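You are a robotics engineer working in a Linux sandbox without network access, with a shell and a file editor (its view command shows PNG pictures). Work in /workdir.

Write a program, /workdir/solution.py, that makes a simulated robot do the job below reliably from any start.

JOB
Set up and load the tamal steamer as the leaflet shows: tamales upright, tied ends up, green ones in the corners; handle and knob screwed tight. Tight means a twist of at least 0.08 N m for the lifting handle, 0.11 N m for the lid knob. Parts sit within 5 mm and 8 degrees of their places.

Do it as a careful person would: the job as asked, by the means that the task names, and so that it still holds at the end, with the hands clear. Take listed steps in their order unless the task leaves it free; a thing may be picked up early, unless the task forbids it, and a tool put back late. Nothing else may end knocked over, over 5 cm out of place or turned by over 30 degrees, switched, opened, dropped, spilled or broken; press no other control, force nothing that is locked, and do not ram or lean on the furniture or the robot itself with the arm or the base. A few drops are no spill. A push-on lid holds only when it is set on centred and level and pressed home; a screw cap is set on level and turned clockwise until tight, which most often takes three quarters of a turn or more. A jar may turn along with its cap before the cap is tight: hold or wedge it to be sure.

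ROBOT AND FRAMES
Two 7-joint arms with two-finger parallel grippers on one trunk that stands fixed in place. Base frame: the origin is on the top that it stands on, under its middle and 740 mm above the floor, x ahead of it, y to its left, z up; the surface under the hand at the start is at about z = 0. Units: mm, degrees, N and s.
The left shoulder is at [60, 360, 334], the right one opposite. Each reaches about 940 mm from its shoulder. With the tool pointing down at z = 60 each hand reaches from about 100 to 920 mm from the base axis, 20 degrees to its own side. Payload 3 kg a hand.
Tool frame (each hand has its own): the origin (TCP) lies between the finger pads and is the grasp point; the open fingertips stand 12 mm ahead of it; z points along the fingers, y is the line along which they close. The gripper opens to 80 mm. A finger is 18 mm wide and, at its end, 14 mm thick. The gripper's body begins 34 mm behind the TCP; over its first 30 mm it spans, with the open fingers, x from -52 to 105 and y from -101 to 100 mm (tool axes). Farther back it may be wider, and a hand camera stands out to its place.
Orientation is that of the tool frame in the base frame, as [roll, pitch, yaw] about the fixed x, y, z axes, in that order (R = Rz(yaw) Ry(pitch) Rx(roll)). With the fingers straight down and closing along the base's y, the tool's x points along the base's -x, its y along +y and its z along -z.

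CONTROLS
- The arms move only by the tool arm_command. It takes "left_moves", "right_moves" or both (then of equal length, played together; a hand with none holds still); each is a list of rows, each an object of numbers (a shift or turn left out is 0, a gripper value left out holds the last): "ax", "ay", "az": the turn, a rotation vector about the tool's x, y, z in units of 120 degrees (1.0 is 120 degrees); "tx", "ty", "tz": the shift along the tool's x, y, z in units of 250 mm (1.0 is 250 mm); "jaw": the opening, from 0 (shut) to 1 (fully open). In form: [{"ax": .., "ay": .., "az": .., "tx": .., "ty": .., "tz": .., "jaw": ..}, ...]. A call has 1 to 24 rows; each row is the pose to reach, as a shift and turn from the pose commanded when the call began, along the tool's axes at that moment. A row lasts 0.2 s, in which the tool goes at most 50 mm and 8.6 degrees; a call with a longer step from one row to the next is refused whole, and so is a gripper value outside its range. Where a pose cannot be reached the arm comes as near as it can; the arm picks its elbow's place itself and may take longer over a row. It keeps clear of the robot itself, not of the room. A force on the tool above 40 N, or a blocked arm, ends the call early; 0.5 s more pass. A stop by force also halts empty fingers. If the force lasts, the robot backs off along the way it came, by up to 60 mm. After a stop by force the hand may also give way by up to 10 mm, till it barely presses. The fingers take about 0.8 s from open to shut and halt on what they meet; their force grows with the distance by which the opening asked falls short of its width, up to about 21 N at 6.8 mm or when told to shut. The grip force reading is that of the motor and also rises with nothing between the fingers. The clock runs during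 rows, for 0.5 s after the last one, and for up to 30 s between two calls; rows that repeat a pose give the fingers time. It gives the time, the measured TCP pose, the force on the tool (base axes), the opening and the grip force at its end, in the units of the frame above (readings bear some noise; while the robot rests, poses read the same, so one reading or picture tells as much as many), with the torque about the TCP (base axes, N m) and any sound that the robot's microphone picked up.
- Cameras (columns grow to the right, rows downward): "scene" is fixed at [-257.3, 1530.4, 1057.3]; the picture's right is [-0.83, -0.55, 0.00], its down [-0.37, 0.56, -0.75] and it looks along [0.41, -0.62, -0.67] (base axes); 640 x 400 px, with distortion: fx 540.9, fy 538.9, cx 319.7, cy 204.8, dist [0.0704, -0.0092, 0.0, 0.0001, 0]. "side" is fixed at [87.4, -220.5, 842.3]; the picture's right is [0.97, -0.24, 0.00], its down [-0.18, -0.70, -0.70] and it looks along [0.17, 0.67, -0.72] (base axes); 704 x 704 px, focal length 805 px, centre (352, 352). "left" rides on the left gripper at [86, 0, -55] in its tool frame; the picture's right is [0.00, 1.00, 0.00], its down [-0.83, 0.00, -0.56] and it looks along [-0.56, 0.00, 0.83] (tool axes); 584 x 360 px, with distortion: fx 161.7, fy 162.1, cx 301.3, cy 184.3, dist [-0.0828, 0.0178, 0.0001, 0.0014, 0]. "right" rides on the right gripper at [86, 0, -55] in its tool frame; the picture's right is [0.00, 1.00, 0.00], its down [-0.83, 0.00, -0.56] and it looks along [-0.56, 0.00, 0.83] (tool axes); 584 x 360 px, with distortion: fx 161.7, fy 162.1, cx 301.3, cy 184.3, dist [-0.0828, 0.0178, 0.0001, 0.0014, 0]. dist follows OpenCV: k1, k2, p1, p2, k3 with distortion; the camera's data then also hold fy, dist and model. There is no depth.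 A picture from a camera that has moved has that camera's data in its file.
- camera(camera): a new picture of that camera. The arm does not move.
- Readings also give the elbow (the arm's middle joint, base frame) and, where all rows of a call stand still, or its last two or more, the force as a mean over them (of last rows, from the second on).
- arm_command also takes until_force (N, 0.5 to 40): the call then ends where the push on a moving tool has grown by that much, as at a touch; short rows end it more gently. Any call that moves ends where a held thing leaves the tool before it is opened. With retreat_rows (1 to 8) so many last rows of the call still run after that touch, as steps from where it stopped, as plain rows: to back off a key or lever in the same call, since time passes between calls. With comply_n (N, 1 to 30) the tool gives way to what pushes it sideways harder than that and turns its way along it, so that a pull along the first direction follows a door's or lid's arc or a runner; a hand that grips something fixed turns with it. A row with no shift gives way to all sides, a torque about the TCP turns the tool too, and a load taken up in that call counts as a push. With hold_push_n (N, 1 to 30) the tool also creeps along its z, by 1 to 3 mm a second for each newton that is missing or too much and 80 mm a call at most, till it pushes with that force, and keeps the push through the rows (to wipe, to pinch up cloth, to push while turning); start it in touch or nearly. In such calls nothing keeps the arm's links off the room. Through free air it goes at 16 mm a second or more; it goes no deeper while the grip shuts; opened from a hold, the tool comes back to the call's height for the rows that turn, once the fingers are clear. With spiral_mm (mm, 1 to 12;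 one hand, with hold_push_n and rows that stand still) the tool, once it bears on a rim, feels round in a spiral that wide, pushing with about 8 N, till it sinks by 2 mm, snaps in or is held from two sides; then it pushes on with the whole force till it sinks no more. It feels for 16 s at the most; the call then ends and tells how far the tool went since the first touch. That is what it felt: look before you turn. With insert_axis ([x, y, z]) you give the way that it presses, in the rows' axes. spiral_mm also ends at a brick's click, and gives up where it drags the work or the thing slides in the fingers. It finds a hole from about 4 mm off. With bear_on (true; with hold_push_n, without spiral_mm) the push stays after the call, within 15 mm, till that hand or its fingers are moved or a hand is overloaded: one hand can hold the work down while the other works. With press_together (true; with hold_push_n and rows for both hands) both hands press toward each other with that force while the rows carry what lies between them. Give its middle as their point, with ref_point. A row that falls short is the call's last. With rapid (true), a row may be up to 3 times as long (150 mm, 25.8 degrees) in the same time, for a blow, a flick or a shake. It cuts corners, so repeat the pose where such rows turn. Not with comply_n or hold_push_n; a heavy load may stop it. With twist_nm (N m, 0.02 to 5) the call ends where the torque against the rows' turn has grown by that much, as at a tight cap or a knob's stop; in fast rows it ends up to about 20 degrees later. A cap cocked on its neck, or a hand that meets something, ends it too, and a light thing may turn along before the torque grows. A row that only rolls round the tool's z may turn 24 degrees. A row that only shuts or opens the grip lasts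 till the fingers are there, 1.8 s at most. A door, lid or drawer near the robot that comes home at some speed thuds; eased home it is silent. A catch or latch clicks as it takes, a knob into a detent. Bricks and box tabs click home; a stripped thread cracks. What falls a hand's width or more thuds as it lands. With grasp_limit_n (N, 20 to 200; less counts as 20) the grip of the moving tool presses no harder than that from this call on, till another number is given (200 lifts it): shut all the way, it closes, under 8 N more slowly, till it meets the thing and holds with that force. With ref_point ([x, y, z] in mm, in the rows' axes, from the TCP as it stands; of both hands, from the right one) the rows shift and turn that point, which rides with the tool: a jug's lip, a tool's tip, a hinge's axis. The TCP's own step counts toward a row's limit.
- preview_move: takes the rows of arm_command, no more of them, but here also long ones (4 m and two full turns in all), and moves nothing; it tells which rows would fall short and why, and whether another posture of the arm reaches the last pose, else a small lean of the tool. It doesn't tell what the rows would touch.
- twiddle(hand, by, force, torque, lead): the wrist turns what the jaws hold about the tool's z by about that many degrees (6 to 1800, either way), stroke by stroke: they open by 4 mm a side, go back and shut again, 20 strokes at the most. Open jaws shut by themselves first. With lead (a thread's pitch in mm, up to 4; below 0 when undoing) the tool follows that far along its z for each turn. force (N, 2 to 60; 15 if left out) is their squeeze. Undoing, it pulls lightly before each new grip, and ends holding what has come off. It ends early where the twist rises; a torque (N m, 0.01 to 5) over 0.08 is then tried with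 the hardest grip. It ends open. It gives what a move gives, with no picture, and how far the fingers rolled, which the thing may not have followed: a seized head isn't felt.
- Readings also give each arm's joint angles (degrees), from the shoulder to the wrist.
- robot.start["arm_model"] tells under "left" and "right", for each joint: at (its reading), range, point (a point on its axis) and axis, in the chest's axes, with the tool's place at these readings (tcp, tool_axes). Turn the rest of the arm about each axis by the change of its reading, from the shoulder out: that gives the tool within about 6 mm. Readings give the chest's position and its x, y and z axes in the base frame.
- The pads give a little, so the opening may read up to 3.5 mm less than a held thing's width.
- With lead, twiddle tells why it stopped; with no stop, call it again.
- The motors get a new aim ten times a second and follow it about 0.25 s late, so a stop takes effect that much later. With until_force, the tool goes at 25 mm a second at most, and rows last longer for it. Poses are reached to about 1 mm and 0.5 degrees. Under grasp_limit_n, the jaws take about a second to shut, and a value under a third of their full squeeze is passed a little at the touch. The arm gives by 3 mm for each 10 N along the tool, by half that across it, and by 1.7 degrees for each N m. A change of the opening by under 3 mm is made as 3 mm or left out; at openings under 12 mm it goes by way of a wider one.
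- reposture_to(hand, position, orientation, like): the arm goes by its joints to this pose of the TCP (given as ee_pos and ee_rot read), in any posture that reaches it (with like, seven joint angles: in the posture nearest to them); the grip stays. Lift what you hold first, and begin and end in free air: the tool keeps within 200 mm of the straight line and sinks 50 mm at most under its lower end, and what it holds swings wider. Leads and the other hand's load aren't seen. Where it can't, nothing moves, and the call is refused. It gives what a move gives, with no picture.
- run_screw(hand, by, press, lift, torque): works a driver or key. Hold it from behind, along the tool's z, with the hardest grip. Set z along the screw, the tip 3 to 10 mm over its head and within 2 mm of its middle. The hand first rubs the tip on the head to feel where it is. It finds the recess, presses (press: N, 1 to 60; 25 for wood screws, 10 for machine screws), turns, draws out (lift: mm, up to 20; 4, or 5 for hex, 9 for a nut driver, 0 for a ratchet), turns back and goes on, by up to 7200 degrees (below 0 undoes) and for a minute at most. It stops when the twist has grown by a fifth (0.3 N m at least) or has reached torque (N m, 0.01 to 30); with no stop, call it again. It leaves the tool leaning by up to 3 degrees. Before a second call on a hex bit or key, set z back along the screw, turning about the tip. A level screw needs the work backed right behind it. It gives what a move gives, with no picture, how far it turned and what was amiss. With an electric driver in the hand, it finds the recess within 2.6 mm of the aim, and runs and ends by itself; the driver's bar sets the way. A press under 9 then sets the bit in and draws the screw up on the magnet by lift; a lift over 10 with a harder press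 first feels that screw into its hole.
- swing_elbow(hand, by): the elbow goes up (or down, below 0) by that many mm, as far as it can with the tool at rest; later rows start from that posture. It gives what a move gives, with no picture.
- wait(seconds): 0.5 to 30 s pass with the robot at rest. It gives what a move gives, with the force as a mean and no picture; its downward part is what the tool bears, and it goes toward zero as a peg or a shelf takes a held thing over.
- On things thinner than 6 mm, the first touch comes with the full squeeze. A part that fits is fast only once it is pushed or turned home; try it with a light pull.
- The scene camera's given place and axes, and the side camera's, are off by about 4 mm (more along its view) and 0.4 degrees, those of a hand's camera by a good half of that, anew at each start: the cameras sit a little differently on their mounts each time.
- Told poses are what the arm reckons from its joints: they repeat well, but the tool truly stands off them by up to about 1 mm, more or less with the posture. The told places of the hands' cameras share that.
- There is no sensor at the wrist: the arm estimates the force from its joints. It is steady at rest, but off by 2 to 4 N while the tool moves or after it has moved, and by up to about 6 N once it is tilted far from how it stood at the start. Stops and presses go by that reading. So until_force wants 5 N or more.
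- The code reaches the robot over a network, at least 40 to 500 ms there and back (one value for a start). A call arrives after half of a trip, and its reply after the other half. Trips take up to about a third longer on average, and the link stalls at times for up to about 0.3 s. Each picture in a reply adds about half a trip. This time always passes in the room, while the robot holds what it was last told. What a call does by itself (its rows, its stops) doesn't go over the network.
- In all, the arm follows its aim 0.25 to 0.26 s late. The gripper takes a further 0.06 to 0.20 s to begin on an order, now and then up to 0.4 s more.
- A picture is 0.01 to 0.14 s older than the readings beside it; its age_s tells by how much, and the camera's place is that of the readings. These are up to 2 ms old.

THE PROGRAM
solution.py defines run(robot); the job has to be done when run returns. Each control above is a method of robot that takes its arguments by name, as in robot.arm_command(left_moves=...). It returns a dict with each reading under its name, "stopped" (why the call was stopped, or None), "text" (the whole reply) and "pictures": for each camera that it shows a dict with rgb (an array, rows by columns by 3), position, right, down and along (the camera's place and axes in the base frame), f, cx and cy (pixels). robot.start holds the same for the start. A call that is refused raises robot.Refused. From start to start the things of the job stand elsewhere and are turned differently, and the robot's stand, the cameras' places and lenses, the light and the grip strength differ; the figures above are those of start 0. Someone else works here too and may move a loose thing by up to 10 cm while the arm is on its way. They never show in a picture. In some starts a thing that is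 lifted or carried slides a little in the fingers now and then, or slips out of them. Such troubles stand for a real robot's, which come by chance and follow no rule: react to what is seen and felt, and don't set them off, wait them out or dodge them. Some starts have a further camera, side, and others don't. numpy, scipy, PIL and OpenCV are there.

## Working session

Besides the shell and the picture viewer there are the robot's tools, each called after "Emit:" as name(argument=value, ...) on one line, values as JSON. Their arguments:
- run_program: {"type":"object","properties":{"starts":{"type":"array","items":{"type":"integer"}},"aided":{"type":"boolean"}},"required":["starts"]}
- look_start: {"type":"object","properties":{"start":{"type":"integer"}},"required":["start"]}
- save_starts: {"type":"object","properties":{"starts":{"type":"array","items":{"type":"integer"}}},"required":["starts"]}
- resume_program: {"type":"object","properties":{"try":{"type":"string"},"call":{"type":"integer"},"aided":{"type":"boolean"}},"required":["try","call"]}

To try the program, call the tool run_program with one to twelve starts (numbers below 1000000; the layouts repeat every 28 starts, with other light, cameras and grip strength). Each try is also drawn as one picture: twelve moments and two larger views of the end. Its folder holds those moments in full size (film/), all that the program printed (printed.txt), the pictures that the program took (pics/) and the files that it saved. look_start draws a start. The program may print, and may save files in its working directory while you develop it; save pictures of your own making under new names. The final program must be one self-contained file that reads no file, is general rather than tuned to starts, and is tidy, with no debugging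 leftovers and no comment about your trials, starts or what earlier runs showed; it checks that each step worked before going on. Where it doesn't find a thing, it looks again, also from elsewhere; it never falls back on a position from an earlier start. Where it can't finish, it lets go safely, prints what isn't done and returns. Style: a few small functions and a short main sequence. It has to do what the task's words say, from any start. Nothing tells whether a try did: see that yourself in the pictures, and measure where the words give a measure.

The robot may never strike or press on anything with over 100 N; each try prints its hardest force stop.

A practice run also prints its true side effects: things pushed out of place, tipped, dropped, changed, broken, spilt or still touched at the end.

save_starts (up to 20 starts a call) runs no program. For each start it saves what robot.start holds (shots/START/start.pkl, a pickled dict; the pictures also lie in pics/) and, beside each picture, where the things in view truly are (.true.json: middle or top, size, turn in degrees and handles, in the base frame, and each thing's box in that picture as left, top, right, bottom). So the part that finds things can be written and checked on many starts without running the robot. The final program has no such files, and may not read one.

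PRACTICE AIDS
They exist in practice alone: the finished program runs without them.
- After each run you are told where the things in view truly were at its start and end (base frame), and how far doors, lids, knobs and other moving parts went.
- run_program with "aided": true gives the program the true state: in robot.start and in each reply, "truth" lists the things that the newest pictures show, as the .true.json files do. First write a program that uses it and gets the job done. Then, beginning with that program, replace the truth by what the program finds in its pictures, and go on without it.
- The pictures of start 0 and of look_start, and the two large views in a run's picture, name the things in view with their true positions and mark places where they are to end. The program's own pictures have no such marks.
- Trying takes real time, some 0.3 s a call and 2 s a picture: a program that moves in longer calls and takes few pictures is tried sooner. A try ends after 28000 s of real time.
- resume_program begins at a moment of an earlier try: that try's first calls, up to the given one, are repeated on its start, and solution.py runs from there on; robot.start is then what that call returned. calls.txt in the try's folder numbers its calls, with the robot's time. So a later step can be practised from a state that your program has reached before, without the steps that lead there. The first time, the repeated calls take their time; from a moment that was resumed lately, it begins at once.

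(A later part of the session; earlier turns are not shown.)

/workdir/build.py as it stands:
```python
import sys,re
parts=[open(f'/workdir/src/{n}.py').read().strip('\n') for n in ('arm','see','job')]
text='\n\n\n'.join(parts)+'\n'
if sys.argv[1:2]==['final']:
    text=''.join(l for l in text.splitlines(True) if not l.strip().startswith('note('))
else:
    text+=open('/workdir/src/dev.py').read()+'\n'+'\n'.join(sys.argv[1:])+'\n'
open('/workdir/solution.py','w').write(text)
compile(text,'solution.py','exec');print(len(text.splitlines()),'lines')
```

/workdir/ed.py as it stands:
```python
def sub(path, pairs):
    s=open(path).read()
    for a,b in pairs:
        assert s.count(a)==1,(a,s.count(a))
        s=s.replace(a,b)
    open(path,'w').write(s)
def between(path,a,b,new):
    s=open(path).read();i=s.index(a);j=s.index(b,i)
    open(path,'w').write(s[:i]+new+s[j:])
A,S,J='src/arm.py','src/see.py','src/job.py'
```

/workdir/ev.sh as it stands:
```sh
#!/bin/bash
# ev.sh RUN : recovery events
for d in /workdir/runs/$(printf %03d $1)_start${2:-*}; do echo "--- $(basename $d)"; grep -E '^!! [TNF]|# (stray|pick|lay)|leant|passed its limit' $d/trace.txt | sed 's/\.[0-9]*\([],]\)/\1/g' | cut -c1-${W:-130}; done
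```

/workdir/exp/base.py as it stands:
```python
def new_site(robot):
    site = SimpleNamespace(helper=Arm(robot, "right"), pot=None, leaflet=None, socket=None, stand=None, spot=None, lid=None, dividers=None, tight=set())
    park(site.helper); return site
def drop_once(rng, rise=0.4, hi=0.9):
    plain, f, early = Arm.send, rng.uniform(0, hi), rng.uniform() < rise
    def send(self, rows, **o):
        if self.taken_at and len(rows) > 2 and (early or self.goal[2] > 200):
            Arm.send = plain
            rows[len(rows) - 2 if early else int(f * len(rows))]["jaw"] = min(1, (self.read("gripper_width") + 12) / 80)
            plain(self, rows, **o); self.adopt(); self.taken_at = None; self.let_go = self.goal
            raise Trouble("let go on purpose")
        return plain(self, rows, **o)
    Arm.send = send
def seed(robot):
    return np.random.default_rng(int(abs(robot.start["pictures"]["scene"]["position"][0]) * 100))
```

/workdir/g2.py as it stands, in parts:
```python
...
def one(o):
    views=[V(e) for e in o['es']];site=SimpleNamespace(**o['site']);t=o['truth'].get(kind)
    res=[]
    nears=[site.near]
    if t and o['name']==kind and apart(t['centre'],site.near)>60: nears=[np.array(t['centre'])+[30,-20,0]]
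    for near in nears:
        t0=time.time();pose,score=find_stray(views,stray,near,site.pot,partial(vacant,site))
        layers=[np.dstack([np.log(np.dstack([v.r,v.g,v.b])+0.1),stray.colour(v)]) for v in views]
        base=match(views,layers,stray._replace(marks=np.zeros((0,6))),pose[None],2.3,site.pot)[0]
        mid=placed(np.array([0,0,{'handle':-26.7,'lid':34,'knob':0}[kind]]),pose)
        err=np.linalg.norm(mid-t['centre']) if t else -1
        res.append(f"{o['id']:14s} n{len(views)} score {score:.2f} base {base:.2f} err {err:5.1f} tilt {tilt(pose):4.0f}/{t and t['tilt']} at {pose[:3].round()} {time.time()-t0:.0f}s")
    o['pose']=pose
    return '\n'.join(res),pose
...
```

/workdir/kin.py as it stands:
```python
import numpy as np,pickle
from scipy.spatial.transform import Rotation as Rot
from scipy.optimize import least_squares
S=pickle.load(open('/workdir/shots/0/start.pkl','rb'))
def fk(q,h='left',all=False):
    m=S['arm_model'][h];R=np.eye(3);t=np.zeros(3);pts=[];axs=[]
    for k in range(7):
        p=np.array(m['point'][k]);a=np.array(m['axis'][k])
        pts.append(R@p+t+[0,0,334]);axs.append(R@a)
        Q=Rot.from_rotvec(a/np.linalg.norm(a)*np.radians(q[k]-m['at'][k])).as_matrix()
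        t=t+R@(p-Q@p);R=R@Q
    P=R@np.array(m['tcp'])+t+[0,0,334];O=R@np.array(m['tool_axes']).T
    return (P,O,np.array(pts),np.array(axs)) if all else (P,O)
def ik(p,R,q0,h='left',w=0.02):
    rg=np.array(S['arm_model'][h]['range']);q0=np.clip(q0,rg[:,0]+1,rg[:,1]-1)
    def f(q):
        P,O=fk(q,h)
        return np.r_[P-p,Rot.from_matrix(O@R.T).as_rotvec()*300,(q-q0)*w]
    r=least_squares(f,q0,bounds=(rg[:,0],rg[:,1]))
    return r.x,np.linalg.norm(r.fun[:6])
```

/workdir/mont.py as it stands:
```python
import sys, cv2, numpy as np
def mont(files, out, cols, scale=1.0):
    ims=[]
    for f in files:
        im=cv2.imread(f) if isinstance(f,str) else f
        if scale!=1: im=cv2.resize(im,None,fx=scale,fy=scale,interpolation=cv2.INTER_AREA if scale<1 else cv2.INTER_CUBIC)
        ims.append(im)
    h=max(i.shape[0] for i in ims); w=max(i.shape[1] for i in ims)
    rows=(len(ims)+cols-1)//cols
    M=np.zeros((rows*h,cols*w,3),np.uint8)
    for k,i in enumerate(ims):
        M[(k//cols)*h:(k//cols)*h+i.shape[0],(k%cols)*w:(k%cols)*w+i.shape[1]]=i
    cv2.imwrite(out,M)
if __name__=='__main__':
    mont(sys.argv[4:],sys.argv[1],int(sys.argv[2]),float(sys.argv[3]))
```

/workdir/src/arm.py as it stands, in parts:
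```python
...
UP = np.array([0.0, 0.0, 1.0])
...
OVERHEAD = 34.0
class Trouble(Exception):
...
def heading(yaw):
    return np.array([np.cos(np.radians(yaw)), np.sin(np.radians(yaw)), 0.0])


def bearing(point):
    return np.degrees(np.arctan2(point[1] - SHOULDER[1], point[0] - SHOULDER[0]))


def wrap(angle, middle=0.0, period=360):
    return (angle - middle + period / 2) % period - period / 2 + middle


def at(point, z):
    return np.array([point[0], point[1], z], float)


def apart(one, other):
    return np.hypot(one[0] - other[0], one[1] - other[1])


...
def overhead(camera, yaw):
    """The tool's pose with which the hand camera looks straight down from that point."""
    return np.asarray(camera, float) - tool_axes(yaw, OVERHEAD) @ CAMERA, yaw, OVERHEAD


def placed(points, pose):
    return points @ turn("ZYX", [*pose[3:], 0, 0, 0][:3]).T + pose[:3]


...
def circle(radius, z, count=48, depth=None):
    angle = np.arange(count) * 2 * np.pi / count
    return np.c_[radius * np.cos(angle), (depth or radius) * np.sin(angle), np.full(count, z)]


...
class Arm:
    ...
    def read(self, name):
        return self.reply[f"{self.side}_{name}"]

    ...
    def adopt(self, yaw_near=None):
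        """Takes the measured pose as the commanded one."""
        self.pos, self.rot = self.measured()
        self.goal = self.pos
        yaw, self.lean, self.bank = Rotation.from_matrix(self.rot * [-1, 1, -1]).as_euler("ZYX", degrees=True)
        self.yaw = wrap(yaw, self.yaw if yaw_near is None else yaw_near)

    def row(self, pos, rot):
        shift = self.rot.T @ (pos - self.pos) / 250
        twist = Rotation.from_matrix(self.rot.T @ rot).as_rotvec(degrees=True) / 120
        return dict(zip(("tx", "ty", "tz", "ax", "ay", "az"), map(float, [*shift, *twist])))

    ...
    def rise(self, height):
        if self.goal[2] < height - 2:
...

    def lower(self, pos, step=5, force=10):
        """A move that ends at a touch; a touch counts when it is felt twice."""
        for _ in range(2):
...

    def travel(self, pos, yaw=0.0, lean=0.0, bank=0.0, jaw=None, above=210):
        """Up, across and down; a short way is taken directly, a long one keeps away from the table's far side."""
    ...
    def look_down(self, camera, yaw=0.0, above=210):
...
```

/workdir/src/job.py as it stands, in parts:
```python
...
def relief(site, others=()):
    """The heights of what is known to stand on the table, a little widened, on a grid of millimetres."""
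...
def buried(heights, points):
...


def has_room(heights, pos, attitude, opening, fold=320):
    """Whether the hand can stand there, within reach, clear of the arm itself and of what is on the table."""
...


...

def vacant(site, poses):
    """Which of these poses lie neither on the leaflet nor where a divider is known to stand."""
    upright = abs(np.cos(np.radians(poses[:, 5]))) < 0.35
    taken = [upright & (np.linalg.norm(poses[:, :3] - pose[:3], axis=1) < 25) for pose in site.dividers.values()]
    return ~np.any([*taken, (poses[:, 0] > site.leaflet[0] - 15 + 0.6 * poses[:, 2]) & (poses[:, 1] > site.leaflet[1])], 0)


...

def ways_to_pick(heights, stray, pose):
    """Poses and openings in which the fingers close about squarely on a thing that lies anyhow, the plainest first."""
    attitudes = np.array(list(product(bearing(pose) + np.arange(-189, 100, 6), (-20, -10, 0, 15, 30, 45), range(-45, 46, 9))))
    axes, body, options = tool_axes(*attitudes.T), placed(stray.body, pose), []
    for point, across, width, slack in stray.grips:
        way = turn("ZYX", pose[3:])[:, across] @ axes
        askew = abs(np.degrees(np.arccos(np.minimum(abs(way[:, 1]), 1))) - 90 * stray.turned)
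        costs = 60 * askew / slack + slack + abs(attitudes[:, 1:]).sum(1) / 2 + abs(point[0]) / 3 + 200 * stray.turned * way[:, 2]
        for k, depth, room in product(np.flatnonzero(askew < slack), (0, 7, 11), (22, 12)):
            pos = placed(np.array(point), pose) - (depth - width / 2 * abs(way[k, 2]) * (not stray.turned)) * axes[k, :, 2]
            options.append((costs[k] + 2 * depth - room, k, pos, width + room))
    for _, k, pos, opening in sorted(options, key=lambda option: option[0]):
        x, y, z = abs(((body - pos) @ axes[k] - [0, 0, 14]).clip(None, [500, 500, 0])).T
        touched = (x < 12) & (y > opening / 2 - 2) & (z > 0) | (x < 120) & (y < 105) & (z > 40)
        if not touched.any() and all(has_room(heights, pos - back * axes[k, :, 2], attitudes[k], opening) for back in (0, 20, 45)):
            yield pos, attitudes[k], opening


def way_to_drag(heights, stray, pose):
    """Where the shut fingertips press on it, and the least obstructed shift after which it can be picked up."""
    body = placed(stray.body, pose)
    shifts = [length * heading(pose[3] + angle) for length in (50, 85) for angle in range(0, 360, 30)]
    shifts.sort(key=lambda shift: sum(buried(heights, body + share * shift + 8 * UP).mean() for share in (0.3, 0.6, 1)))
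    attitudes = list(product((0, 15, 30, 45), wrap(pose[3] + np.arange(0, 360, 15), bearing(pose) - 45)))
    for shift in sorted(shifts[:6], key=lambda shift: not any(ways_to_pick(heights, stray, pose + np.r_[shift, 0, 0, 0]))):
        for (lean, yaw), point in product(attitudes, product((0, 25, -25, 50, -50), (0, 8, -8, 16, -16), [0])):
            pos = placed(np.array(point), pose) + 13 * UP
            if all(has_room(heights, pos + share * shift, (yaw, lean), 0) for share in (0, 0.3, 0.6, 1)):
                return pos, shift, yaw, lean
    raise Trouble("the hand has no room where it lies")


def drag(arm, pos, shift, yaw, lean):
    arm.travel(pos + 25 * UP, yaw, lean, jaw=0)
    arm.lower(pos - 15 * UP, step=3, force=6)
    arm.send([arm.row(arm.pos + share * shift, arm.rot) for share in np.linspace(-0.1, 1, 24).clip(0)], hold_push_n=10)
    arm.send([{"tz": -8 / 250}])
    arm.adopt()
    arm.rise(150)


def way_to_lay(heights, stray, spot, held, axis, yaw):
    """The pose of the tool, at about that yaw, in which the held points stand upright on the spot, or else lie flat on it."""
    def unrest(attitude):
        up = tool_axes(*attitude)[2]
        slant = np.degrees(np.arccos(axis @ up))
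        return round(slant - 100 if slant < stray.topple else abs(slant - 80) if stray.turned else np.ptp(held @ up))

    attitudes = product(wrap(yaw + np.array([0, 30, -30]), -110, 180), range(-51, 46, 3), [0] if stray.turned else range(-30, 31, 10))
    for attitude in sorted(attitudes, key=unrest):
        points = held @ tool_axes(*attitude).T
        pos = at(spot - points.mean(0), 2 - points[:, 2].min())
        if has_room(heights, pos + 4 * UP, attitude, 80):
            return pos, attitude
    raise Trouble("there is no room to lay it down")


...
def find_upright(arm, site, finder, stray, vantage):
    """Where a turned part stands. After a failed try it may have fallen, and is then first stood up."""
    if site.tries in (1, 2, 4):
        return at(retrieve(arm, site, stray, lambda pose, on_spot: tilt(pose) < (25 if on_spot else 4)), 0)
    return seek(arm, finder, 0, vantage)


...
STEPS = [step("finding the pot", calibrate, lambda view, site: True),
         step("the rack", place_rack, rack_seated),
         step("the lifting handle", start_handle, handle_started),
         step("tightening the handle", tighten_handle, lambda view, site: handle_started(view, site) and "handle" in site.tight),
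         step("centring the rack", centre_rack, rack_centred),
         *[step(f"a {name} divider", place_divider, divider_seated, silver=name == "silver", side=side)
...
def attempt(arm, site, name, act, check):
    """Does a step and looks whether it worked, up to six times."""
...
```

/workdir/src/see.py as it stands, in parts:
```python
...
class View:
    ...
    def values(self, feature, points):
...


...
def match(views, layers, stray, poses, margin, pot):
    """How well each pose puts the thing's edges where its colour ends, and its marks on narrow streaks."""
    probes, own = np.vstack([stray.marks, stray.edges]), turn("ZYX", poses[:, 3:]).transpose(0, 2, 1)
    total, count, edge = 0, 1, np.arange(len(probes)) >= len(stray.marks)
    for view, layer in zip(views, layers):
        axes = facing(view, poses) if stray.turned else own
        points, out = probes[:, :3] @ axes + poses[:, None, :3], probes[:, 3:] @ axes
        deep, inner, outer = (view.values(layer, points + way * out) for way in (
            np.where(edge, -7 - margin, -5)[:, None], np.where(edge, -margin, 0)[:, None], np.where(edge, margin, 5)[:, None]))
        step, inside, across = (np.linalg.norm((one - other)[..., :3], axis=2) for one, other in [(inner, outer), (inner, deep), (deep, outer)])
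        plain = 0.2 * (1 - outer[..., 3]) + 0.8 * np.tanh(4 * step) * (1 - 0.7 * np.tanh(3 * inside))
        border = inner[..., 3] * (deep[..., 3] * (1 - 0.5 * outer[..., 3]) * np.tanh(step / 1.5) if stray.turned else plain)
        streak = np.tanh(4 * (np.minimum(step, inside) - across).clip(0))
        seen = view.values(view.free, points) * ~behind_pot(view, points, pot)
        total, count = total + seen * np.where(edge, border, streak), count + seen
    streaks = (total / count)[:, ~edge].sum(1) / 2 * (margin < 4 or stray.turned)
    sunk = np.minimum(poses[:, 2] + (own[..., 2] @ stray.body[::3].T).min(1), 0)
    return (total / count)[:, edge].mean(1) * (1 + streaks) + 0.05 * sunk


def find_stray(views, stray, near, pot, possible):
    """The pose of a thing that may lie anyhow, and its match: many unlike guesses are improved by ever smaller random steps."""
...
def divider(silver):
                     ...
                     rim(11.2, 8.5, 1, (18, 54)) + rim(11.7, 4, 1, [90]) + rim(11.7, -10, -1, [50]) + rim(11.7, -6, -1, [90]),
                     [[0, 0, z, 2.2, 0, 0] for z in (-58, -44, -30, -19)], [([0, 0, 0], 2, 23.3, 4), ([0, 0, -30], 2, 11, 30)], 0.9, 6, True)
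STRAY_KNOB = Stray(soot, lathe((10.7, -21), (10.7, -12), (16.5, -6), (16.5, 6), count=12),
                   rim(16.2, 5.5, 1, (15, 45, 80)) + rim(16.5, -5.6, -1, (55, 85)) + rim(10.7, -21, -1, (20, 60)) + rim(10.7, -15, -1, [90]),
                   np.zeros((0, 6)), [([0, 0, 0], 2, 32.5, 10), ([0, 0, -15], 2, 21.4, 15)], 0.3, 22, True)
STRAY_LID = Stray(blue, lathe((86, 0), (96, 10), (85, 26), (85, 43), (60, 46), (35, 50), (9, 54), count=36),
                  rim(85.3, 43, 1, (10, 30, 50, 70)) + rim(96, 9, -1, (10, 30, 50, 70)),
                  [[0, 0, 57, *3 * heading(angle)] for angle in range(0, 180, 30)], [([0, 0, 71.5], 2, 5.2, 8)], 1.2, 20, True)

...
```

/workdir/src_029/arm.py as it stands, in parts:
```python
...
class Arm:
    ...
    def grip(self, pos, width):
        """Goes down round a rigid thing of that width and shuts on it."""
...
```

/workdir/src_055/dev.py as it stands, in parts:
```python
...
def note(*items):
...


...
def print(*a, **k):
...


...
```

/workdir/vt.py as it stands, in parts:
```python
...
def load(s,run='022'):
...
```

```bash
cd /workdir; python3 - <<'E'
from ed import *
sub(S,[('(1 + streaks) + 0.05 * sunk','(1 + streaks) * (1 + 0.06 * stray.turned * own[:, 2, 2]) + 0.05 * sunk'),
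('23.3, 4), ([0, 0, -30], 2, 11, 30)], 0.9,','23.3, 4), ([0, 0, -30], 2, 11, 30)], 0.88,'),('5.2, 8)], 1.2,','5.2, 8)], 0.8,')])
between(J,'def vacant','def ways_to_pick','''def vacant(site, stray, poses):
    """Which of these poses lie neither on the leaflet, nor where a divider is known to stand, nor in a pot too narrow."""
    upright = abs(np.cos(np.radians(poses[:, 5]))) < 0.35
    taken = [upright & (np.linalg.norm(poses[:, :3] - pose[:3], axis=1) < 25) for pose in site.dividers.values()]
    taken.append((poses[:, 0] > site.leaflet[0] - 15 + 0.6 * poses[:, 2]) & (poses[:, 1] > site.leaflet[1]))
    taken.append((apart(poses.T, site.pot) < 70) & (poses[:, 2] < 85) & (stray is STRAY_LID))
    return ~np.any(taken, 0)


def look_round(arm, site, stray, near):
    """Takes pictures from all round a place. Gives how well the thing shows in them, and its pose."""
    heights, views, yaws = relief(site), [], (0, -90) if near[0] < 470 and near[1] < 850 else (-90, -150)
    for offset in [*circle(110, 270, 7), 240 * UP]:
        cameras = [(at(near, 0) + offset + 35 * heading(yaw), yaw) for yaw in yaws]
        usable = [(camera, yaw) for camera, yaw in cameras if has_room(heights, overhead(camera, yaw)[0], (yaw, OVERHEAD), 80)]
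        with suppress(Trouble):
            views += [arm.look_down(camera, yaw, above=170) for camera, yaw in usable[:1]]
    pose, score = find_stray(views, stray, near, site.pot, partial(vacant, site, stray)) if views else (near, 0)
    note("stray", pose, score, len(views))
    return score / stray.enough, pose


def locate(arm, site, stray, places):
    """Searches one place after another until the thing shows well, or else settles for a fair likeness."""
    sightings = []
    for near in places:
        score, pose = look_round(arm, site, stray, near)
        if score > 0.6 and apart(pose, near) > 60:
            score, pose = look_round(arm, site, stray, pose)
        if score > 1:
            return pose
        sightings += [(score, pose)] * int(score > 0.75)
    if not sightings:
        raise Trouble("it is nowhere to be seen")
    return max(sightings, key=lambda sighting: sighting[0])[1]


''')
s=open('g2.py').read().replace("partial(vacant,site)","partial(vacant,site,stray)");open('g2.py','w').write(s)
E
python3 g2.py lid | cut -c1-60 | paste - - ; python3 g2.py knob | cut -c1-35,48-90 | paste - -
```

```text
57/0/handle    n8 score 0.56 base 0.23 err 390.1 tilt   69/0	57/0/lid       n7 score 1.96 base 0.58 err   1.5 tilt    0/0
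57/4/handle    n8 score 0.54 base 0.29 err 458.8 tilt   24/0	57/4/lid       n7 score 2.04 base 0.63 err   1.2 tilt    0/0
57/4/knob      n7 score 2.02 base 0.61 err   2.4 tilt    1/0	57/6/handle    n8 score 0.40 base 0.17 err 361.8 tilt    8/0
57/6/lid       n8 score 0.70 base 0.25 err   2.5 tilt   46/4	57/6/knob      n8 score 0.38 base 0.18 err 179.1 tilt   30/4
57/8/handle    n8 score 0.46 base 0.25 err 454.8 tilt   21/0	57/8/lid       n8 score 1.08 base 0.37 err   4.1 tilt    2/0
57/8/knob      n6 score 0.20 base 0.11 err 407.7 tilt   84/0	57/9/handle    n8 score 0.42 base 0.20 err 373.6 tilt   73/0
57/9/lid       n8 score 1.54 base 0.48 err   4.1 tilt   22/2	57/9/knob      n8 score 0.55 base 0.29 err 214.1 tilt   23/2
57/12/handle   n8 score 0.50 base 0.31 err 407.0 tilt   19/0	57/12/knob     n6 score 0.26 base 0.12 err 359.2 tilt   80/0
57/14/handle   n8 score 0.49 base 0.29 err 447.1 tilt   19/0	57/14/lid      n8 score 1.30 base 0.48 err   2.9 tilt   14/1
57/19/handle   n8 score 0.59 base 0.22 err 420.6 tilt   12/0	57/19/lid      n5 score 2.09 base 0.59 err   0.5 tilt    1/0
57/19/knob     n5 score 2.03 base 0.58 err   0.7 tilt    0/0	
57/0/handle    n8 score 0.65 base 00 tilt    1/None at [150. 648.  21.] 6s	57/0/lid       n7 score 0.11 base 00 tilt   44/None at [549. 863.  32.] 5s
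57/4/handle    n8 score 0.30 base 00 tilt   29/None at [248. 643.  74.] 6s	57/4/lid       n7 score 0.25 base 00 tilt   73/None at [344. 892.  15.] 6s
57/4/knob      n7 score 0.25 base 00 tilt   54/None at [339. 880.  20.] 6s	57/6/handle    n8 score 0.66 base 00 tilt    9/None at [176. 691.  22.] 6s
57/6/lid       n8 score 0.70 base 00 tilt    2/None at [176. 691.  21.] 6s	57/6/knob      n8 score 0.57 base 00 tilt  177/None at [193. 723.   7.] 7s
57/8/handle    n8 score 0.31 base 00 tilt   69/None at [221. 678.  19.] 6s	57/8/lid       n8 score 0.32 base 00 tilt   72/None at [221. 678.  18.] 6s
57/8/knob      n6 score 0.41 base 00 tilt   69/None at [251. 649.  17.] 5s	57/9/handle    n8 score 0.68 base 00 tilt    8/None at [164. 621.  22.] 6s
57/9/lid       n8 score 0.26 base 00 tilt   33/None at [500. 691.  24.] 6s	57/9/knob      n8 score 0.28 base 00 tilt   32/None at [501. 689.  22.] 6s
57/12/handle   n8 score 0.29 base 00 tilt   70/None at [362. 683.  97.] 6s	57/12/knob     n6 score 0.45 base 00 tilt   70/None at [247. 663.  15.] 5s
57/14/handle   n8 score 0.56 base 00 tilt    4/None at [129. 576.  22.] 6s	57/14/lid      n8 score 0.21 base 00 tilt   12/None at [262. 633.  59.] 6s
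57/19/handle   n8 score 0.68 base 00 tilt   19/None at [215. 732.  23.] 6s	57/19/lid      n5 score 0.21 base 00 tilt   69/None at [352. 946.  15.] 4s
57/19/knob     n5 score 0.22 base 00 tilt   70/None at [351. 944.  15.] 4s	
```

```bash
cd /workdir; python3 - <<'E'
from ed import *
sub(S,[('21.4, 15)], 0.3,','21.4, 15)], 0.4,'),('5.2, 8)], 0.8, 20,','5.2, 5)], 0.7, 6,')])
sub(J,[('(25 if on_spot else 4)','(25 if on_spot else stray.topple)')])
between(J,'def way_to_drag','def way_to_lay','''def way_to_drag(heights, stray, pose):
    """Where the shut fingertips press on it, and the least obstructed shift after which it can be picked up."""
    body = placed(stray.body, pose)
    shifts = [length * heading(pose[3] + angle) for length in (50, 85) for angle in range(0, 360, 30)]
    shifts.sort(key=lambda shift: sum(buried(heights, body + share * shift + 8 * UP).mean() for share in (0.3, 0.6, 1)))
    attitudes = product(wrap(pose[3] + np.arange(0, 360, 15), bearing(pose) - 45), (0, 15, 30, 45), (0, 15, -15, 30, -30))
    points = [placed(np.array(point), pose) + 13 * UP for point, *_ in sorted(stray.grips, key=lambda grip: np.linalg.norm(grip[0]))]
    presses = [(pos, attitude) for attitude in sorted(attitudes, key=lambda way: np.hypot(*way[1:])) for pos in points
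               if has_room(heights, pos, attitude, 0)]
    for shift in sorted(shifts[:8], key=lambda shift: not any(ways_to_pick(heights, stray, pose + np.r_[shift, 0, 0, 0]))):
        for pos, attitude in presses:
            if all(has_room(heights, pos + share * shift, attitude, 0) for share in (1, 0.6, 0.3)):
                return pos, attitude, shift
    raise Trouble("the hand has no room where it lies")


def drag(arm, pos, attitude, shift):
    arm.travel(pos + 28 * UP, *attitude, jaw=0)
    arm.lower(pos - 15 * UP, step=3, force=6)
    rows = [arm.row(arm.pos + share * shift, arm.rot) for share in np.linspace(-0.1, 1, 24).clip(0)]
    arm.send(rows, hold_push_n=10, insert_axis=(-arm.rot[2]).tolist())
    arm.send([arm.row(arm.pos + 8 * UP, arm.rot)])
    arm.adopt()
    arm.rise(150)


''')
E
cat d8.py
```

```text
from lg import *
import time
from kin import ik
for s,k,n,site,pose,sc in pickle.load(open('strays.pkl','rb')):
    H=relief(site);t0=time.time();w=next(ways_to_pick(H,divider(n<2),pose),None)
    if w is not None:
        p,a=way_to_lay(H,np.array([580,100,0]),(placed(divider(n<2).body,pose)-w[0])@tool_axes(*w[1]));print(s,k,'lay',p.round(),a);continue
    try: p,sh,y,l=way_to_drag(H,divider(n<2),pose);print(s,k,pose.round(0),((p-pose[:3])).round(),sh.round(),round(y),l,round(time.time()-t0,1))
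    except Trouble: print(s,k,'NONE',round(time.time()-t0,1))
```

```bash
cd /workdir; cat > d8.py <<'E'
from lg import *
import time
cases=[(s,k,n,site,pose) for s,k,n,site,pose,sc in pickle.load(open('strays.pkl','rb'))]
import re
for s in (15,17):
    t=open(f'runs/055_start{s}/trace.txt').read();i=t.index('no room where')
    pose=np.array(eval(re.findall(r'# stray (\[.*?\])',t[:i])[-1]));pot=np.array(eval(re.findall(r'# pot (\[.*?\])',t[:i])[-1]))
    print([l for l in t[:i].split('\n') if l.startswith('==')][-1])
    stand=np.array([340,785,0,0.]);site=SimpleNamespace(pot=pot,stand=stand,leaflet=np.array(eval(re.findall(r'# leaflet (\[.*?\])',t)[0])),lid=None,socket=np.array([195,780,0.]))
    n=len(re.findall('== a',t[:i]))-1
    site.dividers={key:upright((divider_slot if j>n else divider_place)(site,*key)) for j,key in enumerate(product((True,False),(-1,1))) if j!=n}
    cases.append((55,s,n,site,pose))
for s,k,n,site,pose in cases:
    H=relief(site);t0=time.time();w=next(ways_to_pick(H,divider(n<2),pose),None)
    if w is not None: continue
    try: p,a,sh=way_to_drag(H,divider(n<2),pose);print(s,k,pose.round(0),((p-pose[:3])).round(),sh.round(),np.round(a),round(time.time()-t0,1))
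    except Trouble: print(s,k,pose.round(),'NONE',round(time.time()-t0,1))
E
python3 d8.py
```

```text
== a red divider {'silver': False, 'side': 1}
== a red divider {'silver': False, 'side': -1}
2 29 [388. 659.  16. -54.   4.  25.] [-25.  62.  24.] [ 77. -35.   0.] [-144.    0.    0.] 12.8
4 37 [287. 564.  58.  20. -16. -23.] [60. 22. 31.] [ 17. -47.   0.] [20.  0.  0.] 12.1
6 20 [298. 692.  24.  25.  -2.   0.] [-75. -16.  11.] [-85.   8.   0.] [-65.   0.   0.] 3.8
15 34 [ 371.  666.   17. -189.   -1.  -24.] [-62.  26.  21.] [47. 18.  0.] [-99.   0.  15.] 8.4
17 29 [377. 652.   5.  -5.   1.   6.] [34. 14. 14.] [50. -4.  0.] [-140.    0.   15.] 3.2
19 20 [315. 704.   3. 179.   1.   5.] [-74.  19.  10.] [-85.   2.   0.] [-91.   0.  15.] 3.2
22 18 [296. 668.  17.  12.   0.  32.] [70. 30. 22.] [-48.  15.   0.] [-138.    0.    0.] 10.5
55 15 [350. 657.   8.  -0.  -0. 734.] [-66.   0.  13.] [-85.   0.   0.] [105.  45. -15.] 6.3
55 17 [343. 653.   1.   1.   0.   0.] [66. 18. 13.] [50.  1.  0.] [-89.   0.   0.] 2.7
```

```bash
cd /workdir; python3 - <<'E'
s=open('exp/base.py').read()
s=s.replace('''            rows[len(rows) - 2 if early else int(f * len(rows))]["jaw"] = min(1, (self.read("gripper_width") + 12) / 80)
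            plain(self, rows, **o)''','''            k = len(rows) - 2 if early else int(f * len(rows))
            rows[k]["jaw"] = min(1, (self.read("gripper_width") + 12) / 80)
            plain(self, rows[:k + 2], **o)''')
open('exp/base.py','w').write(s)
E
cat > exp/e17.py <<'E'
def _run(robot):
    arm = Arm(robot, "left"); site = new_site(robot); rng = seed(robot)
    for k in (0, 1, 2, 3, 4, 5, 6, 7, 8, -3, -2, -1):
        if k in (2, -3, -2): drop_once(rng, 0.35, {2: 0.5, -3: 0.8, -2: 0.5}[k])
        if not attempt(arm, site, *STEPS[k]): print("FAILED", k); break
E
python3 build.py "$(cat exp/base.py exp/e17.py)"
```

```text
1487 lines
```

Emit:
run_program(starts=[5,9,12], aided=true)

```text
start 5: the program ran to its end; ended at 620 s after 373 calls; force stops 0; side effects: none; picture: runs/058_start5/film.png
truly, at the start (base frame, mm): tamal steamer pot middle [340.0, 562.0, 49.0], turned -87.0 degrees; steaming rack middle [239.0, 919.0, 25.0], turned -101.0 degrees; silver divider middle [340.0, 734.0, 33.0], turned 0.0 degrees; red divider middle [340.0, 802.0, 33.0], turned 0.0 degrees; silver divider middle [340.0, 700.0, 33.0], turned 0.0 degrees; red divider middle [340.0, 768.0, 33.0], turned 0.0 degrees; banana-leaf tamal middle [393.0, 348.0, 28.0], turned -108.0 degrees; banana-leaf tamal middle [377.0, 284.0, 28.0], turned -103.0 degrees; banana-leaf tamal middle [358.0, 214.0, 28.0], turned -106.0 degrees; banana-leaf tamal middle [341.0, 150.0, 28.0], turned -101.0 degrees; corn-husk tamal middle [264.0, 387.0, 28.0], turned -102.0 degrees; corn-husk tamal middle [245.0, 315.0, 28.0], turned -107.0 degrees; corn-husk tamal middle [228.0, 250.0, 28.0], turned -104.0 degrees; corn-husk tamal middle [209.0, 178.0, 28.0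], turned -109.0 degrees; domed steamer lid middle [466.0, 969.0, 34.0], turned -110.0 degrees; lifting handle middle [195.0, 780.0, 39.0], turned -90.0 degrees
truly, at the end (base frame, mm): tamal steamer pot middle [340.0, 563.0, 49.0], turned -87.0 degrees; silver divider middle [316.0, 563.0, 51.0], turned 93.0 degrees; red divider middle [339.0, 587.0, 51.0], turned 3.0 degrees; silver divider middle [363.0, 565.0, 51.0], turned 93.0 degrees; red divider middle [341.0, 540.0, 51.0], turned 3.0 degrees; banana-leaf tamal middle [393.0, 348.0, 28.0], turned -108.0 degrees; banana-leaf tamal middle [377.0, 284.0, 28.0], turned -103.0 degrees; banana-leaf tamal middle [358.0, 214.0, 28.0], turned -106.0 degrees; banana-leaf tamal middle [341.0, 150.0, 28.0], turned -101.0 degrees; corn-husk tamal middle [264.0, 387.0, 28.0], turned -102.0 degrees; corn-husk tamal middle [245.0, 315.0, 28.0], turned -107.0 degrees; corn-husk tamal middle [228.0, 250.0, 28.0], turned -104.0 degrees; corn-husk tamal middle [209.0, 178.0, 28.0], turned -109.0 degrees; domed steamer lid middle [340.0, 564.0, 124.0], turned -124.0 degrees; lid knob middle [340.0, 564.0, 162.0], turned -75.0 degrees; leaflet middle [613.0, 424.0, 133.0], turned -90.0 degrees
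Trouble with the lifting handle: let go on purpose.
Trouble with the lid: let go on purpose.
Trouble with the knob: let go on purpose.

start 9: the program ran to its end; ended at 2035 s after 1261 calls; force stops 0; side effects: none; picture: runs/058_start9/film.png
truly, at the start (base frame, mm): tamal steamer pot middle [369.0, 575.0, 49.0], turned -92.0 degrees; steaming rack middle [238.0, 915.0, 25.0], turned -103.0 degrees; silver divider middle [340.0, 734.0, 33.0], turned 0.0 degrees; red divider middle [340.0, 802.0, 33.0], turned 0.0 degrees; silver divider middle [340.0, 700.0, 33.0], turned 0.0 degrees; red divider middle [340.0, 768.0, 33.0], turned 0.0 degrees; banana-leaf tamal middle [361.0, 372.0, 28.0], turned -103.0 degrees; banana-leaf tamal middle [350.0, 307.0, 28.0], turned -98.0 degrees; banana-leaf tamal middle [338.0, 236.0, 28.0], turned -101.0 degrees; banana-leaf tamal middle [327.0, 171.0, 28.0], turned -96.0 degrees; corn-husk tamal middle [229.0, 400.0, 28.0], turned -97.0 degrees; corn-husk tamal middle [216.0, 326.0, 28.0], turned -102.0 degrees; corn-husk tamal middle [205.0, 260.0, 28.0], turned -99.0 degrees; corn-husk tamal middle [193.0, 187.0, 28.0], turned -104.0 degrees; domed steamer lid middle [473.0, 976.0, 34.0], turned -92.0 degrees; lifting handle middle [195.0, 780.0, 39.0], turned -90.0 degrees
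truly, at the end (base frame, mm): tamal steamer pot middle [366.0, 575.0, 49.0], turned -93.0 degrees; steaming rack middle [364.0, 575.0, 29.0], turned -149.0 degrees; silver divider middle [342.0, 577.0, 51.0], turned 88.0 degrees; red divider middle [366.0, 599.0, 51.0], turned -2.0 degrees; silver divider middle [389.0, 575.0, 51.0], turned -92.0 degrees; red divider middle [365.0, 553.0, 51.0], turned -2.0 degrees; banana-leaf tamal middle [361.0, 372.0, 28.0], turned -103.0 degrees; banana-leaf tamal middle [350.0, 307.0, 28.0], turned -98.0 degrees; banana-leaf tamal middle [338.0, 236.0, 28.0], turned -101.0 degrees; banana-leaf tamal middle [327.0, 171.0, 28.0], turned -96.0 degrees; corn-husk tamal middle [229.0, 400.0, 28.0], turned -97.0 degrees; corn-husk tamal middle [216.0, 326.0, 28.0], turned -102.0 degrees; corn-husk tamal middle [205.0, 260.0, 28.0], turned -99.0 degrees; corn-husk tamal middle [193.0, 187.0, 28.0], turned -104.0 degrees; domed steamer lid middle [364.0, 576.0, 129.0], turned -15.0 degrees; lifting handle middle [364.0, 575.0, 81.0], turned 135.0 degrees
Trouble with the lifting handle: let go on purpose.
Trouble with the lifting handle: it slipped out of the fingers.
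Trouble with the lid: let go on purpose.
Trouble with the lid: it slipped out of the fingers.
Trouble with the knob: let go on purpose.
Trouble with the knob: it could not be picked up.
Trouble with the knob: it slipped out of the fingers.
Trouble with the knob: the arm fell short of a pose.
Trouble with the knob: it is nowhere to be seen.
Trouble with the knob: the arm fell short of a pose.
FAILED -2

start 12: the program ran to its end; ended at 395 s after 229 calls; force stops 0; side effects: none; picture: runs/058_start12/film.png
truly, at the start (base frame, mm): tamal steamer pot middle [363.0, 572.0, 49.0], turned -90.0 degrees; steaming rack middle [182.0, 941.0, 25.0], turned -95.0 degrees; silver divider middle [340.0, 734.0, 33.0], turned 0.0 degrees; red divider middle [340.0, 802.0, 33.0], turned 0.0 degrees; silver divider middle [340.0, 700.0, 33.0], turned 0.0 degrees; red divider middle [340.0, 768.0, 33.0], turned 0.0 degrees; banana-leaf tamal middle [422.0, 348.0, 28.0], turned -109.0 degrees; banana-leaf tamal middle [404.0, 284.0, 28.0], turned -104.0 degrees; banana-leaf tamal middle [384.0, 215.0, 28.0], turned -107.0 degrees; banana-leaf tamal middle [365.0, 152.0, 28.0], turned -102.0 degrees; corn-husk tamal middle [293.0, 390.0, 28.0], turned -103.0 degrees; corn-husk tamal middle [273.0, 319.0, 28.0], turned -108.0 degrees; corn-husk tamal middle [254.0, 254.0, 28.0], turned -105.0 degrees; corn-husk tamal middle [234.0, 182.0, 28.0], turned -110.0 degrees; domed steamer lid middle [578.0, 900.0, 34.0], turned -120.0 degrees; lifting handle middle [195.0, 780.0, 39.0], turned -90.0 degrees
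truly, at the end (base frame, mm): tamal steamer pot middle [363.0, 572.0, 49.0], turned -90.0 degrees; steaming rack middle [361.0, 573.0, 29.0], turned -95.0 degrees; silver divider middle [341.0, 734.0, 33.0], turned 1.0 degrees; red divider middle [340.0, 802.0, 33.0], turned 0.0 degrees; silver divider middle [340.0, 700.0, 33.0], turned 0.0 degrees; red divider middle [322.0, 766.0, 33.0], turned 0.0 degrees; banana-leaf tamal middle [422.0, 348.0, 28.0], turned -109.0 degrees; banana-leaf tamal middle [404.0, 284.0, 28.0], turned -104.0 degrees; banana-leaf tamal middle [384.0, 215.0, 28.0], turned -107.0 degrees; banana-leaf tamal middle [365.0, 152.0, 28.0], turned -102.0 degrees; corn-husk tamal middle [293.0, 390.0, 28.0], turned -103.0 degrees; corn-husk tamal middle [273.0, 319.0, 28.0], turned -108.0 degrees; corn-husk tamal middle [254.0, 254.0, 28.0], turned -105.0 degrees; corn-husk tamal middle [234.0, 182.0, 28.0], turned -110.0 degrees; domed steamer lid middle [578.0, 900.0, 34.0], turned -120.0 degrees; lifting handle middle [222.0, 734.0, 11.0], turned 106.0 degrees
Trouble with the lifting handle: let go on purpose.
Trouble with the lifting handle: it slipped out of the fingers.
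Trouble with the lifting handle: it slipped out of the fingers.
Trouble with the lifting handle: the grip missed.
Trouble with the lifting handle: it slipped out of the fingers.
Trouble with the lifting handle: it was lost from sight.
FAILED 2
```

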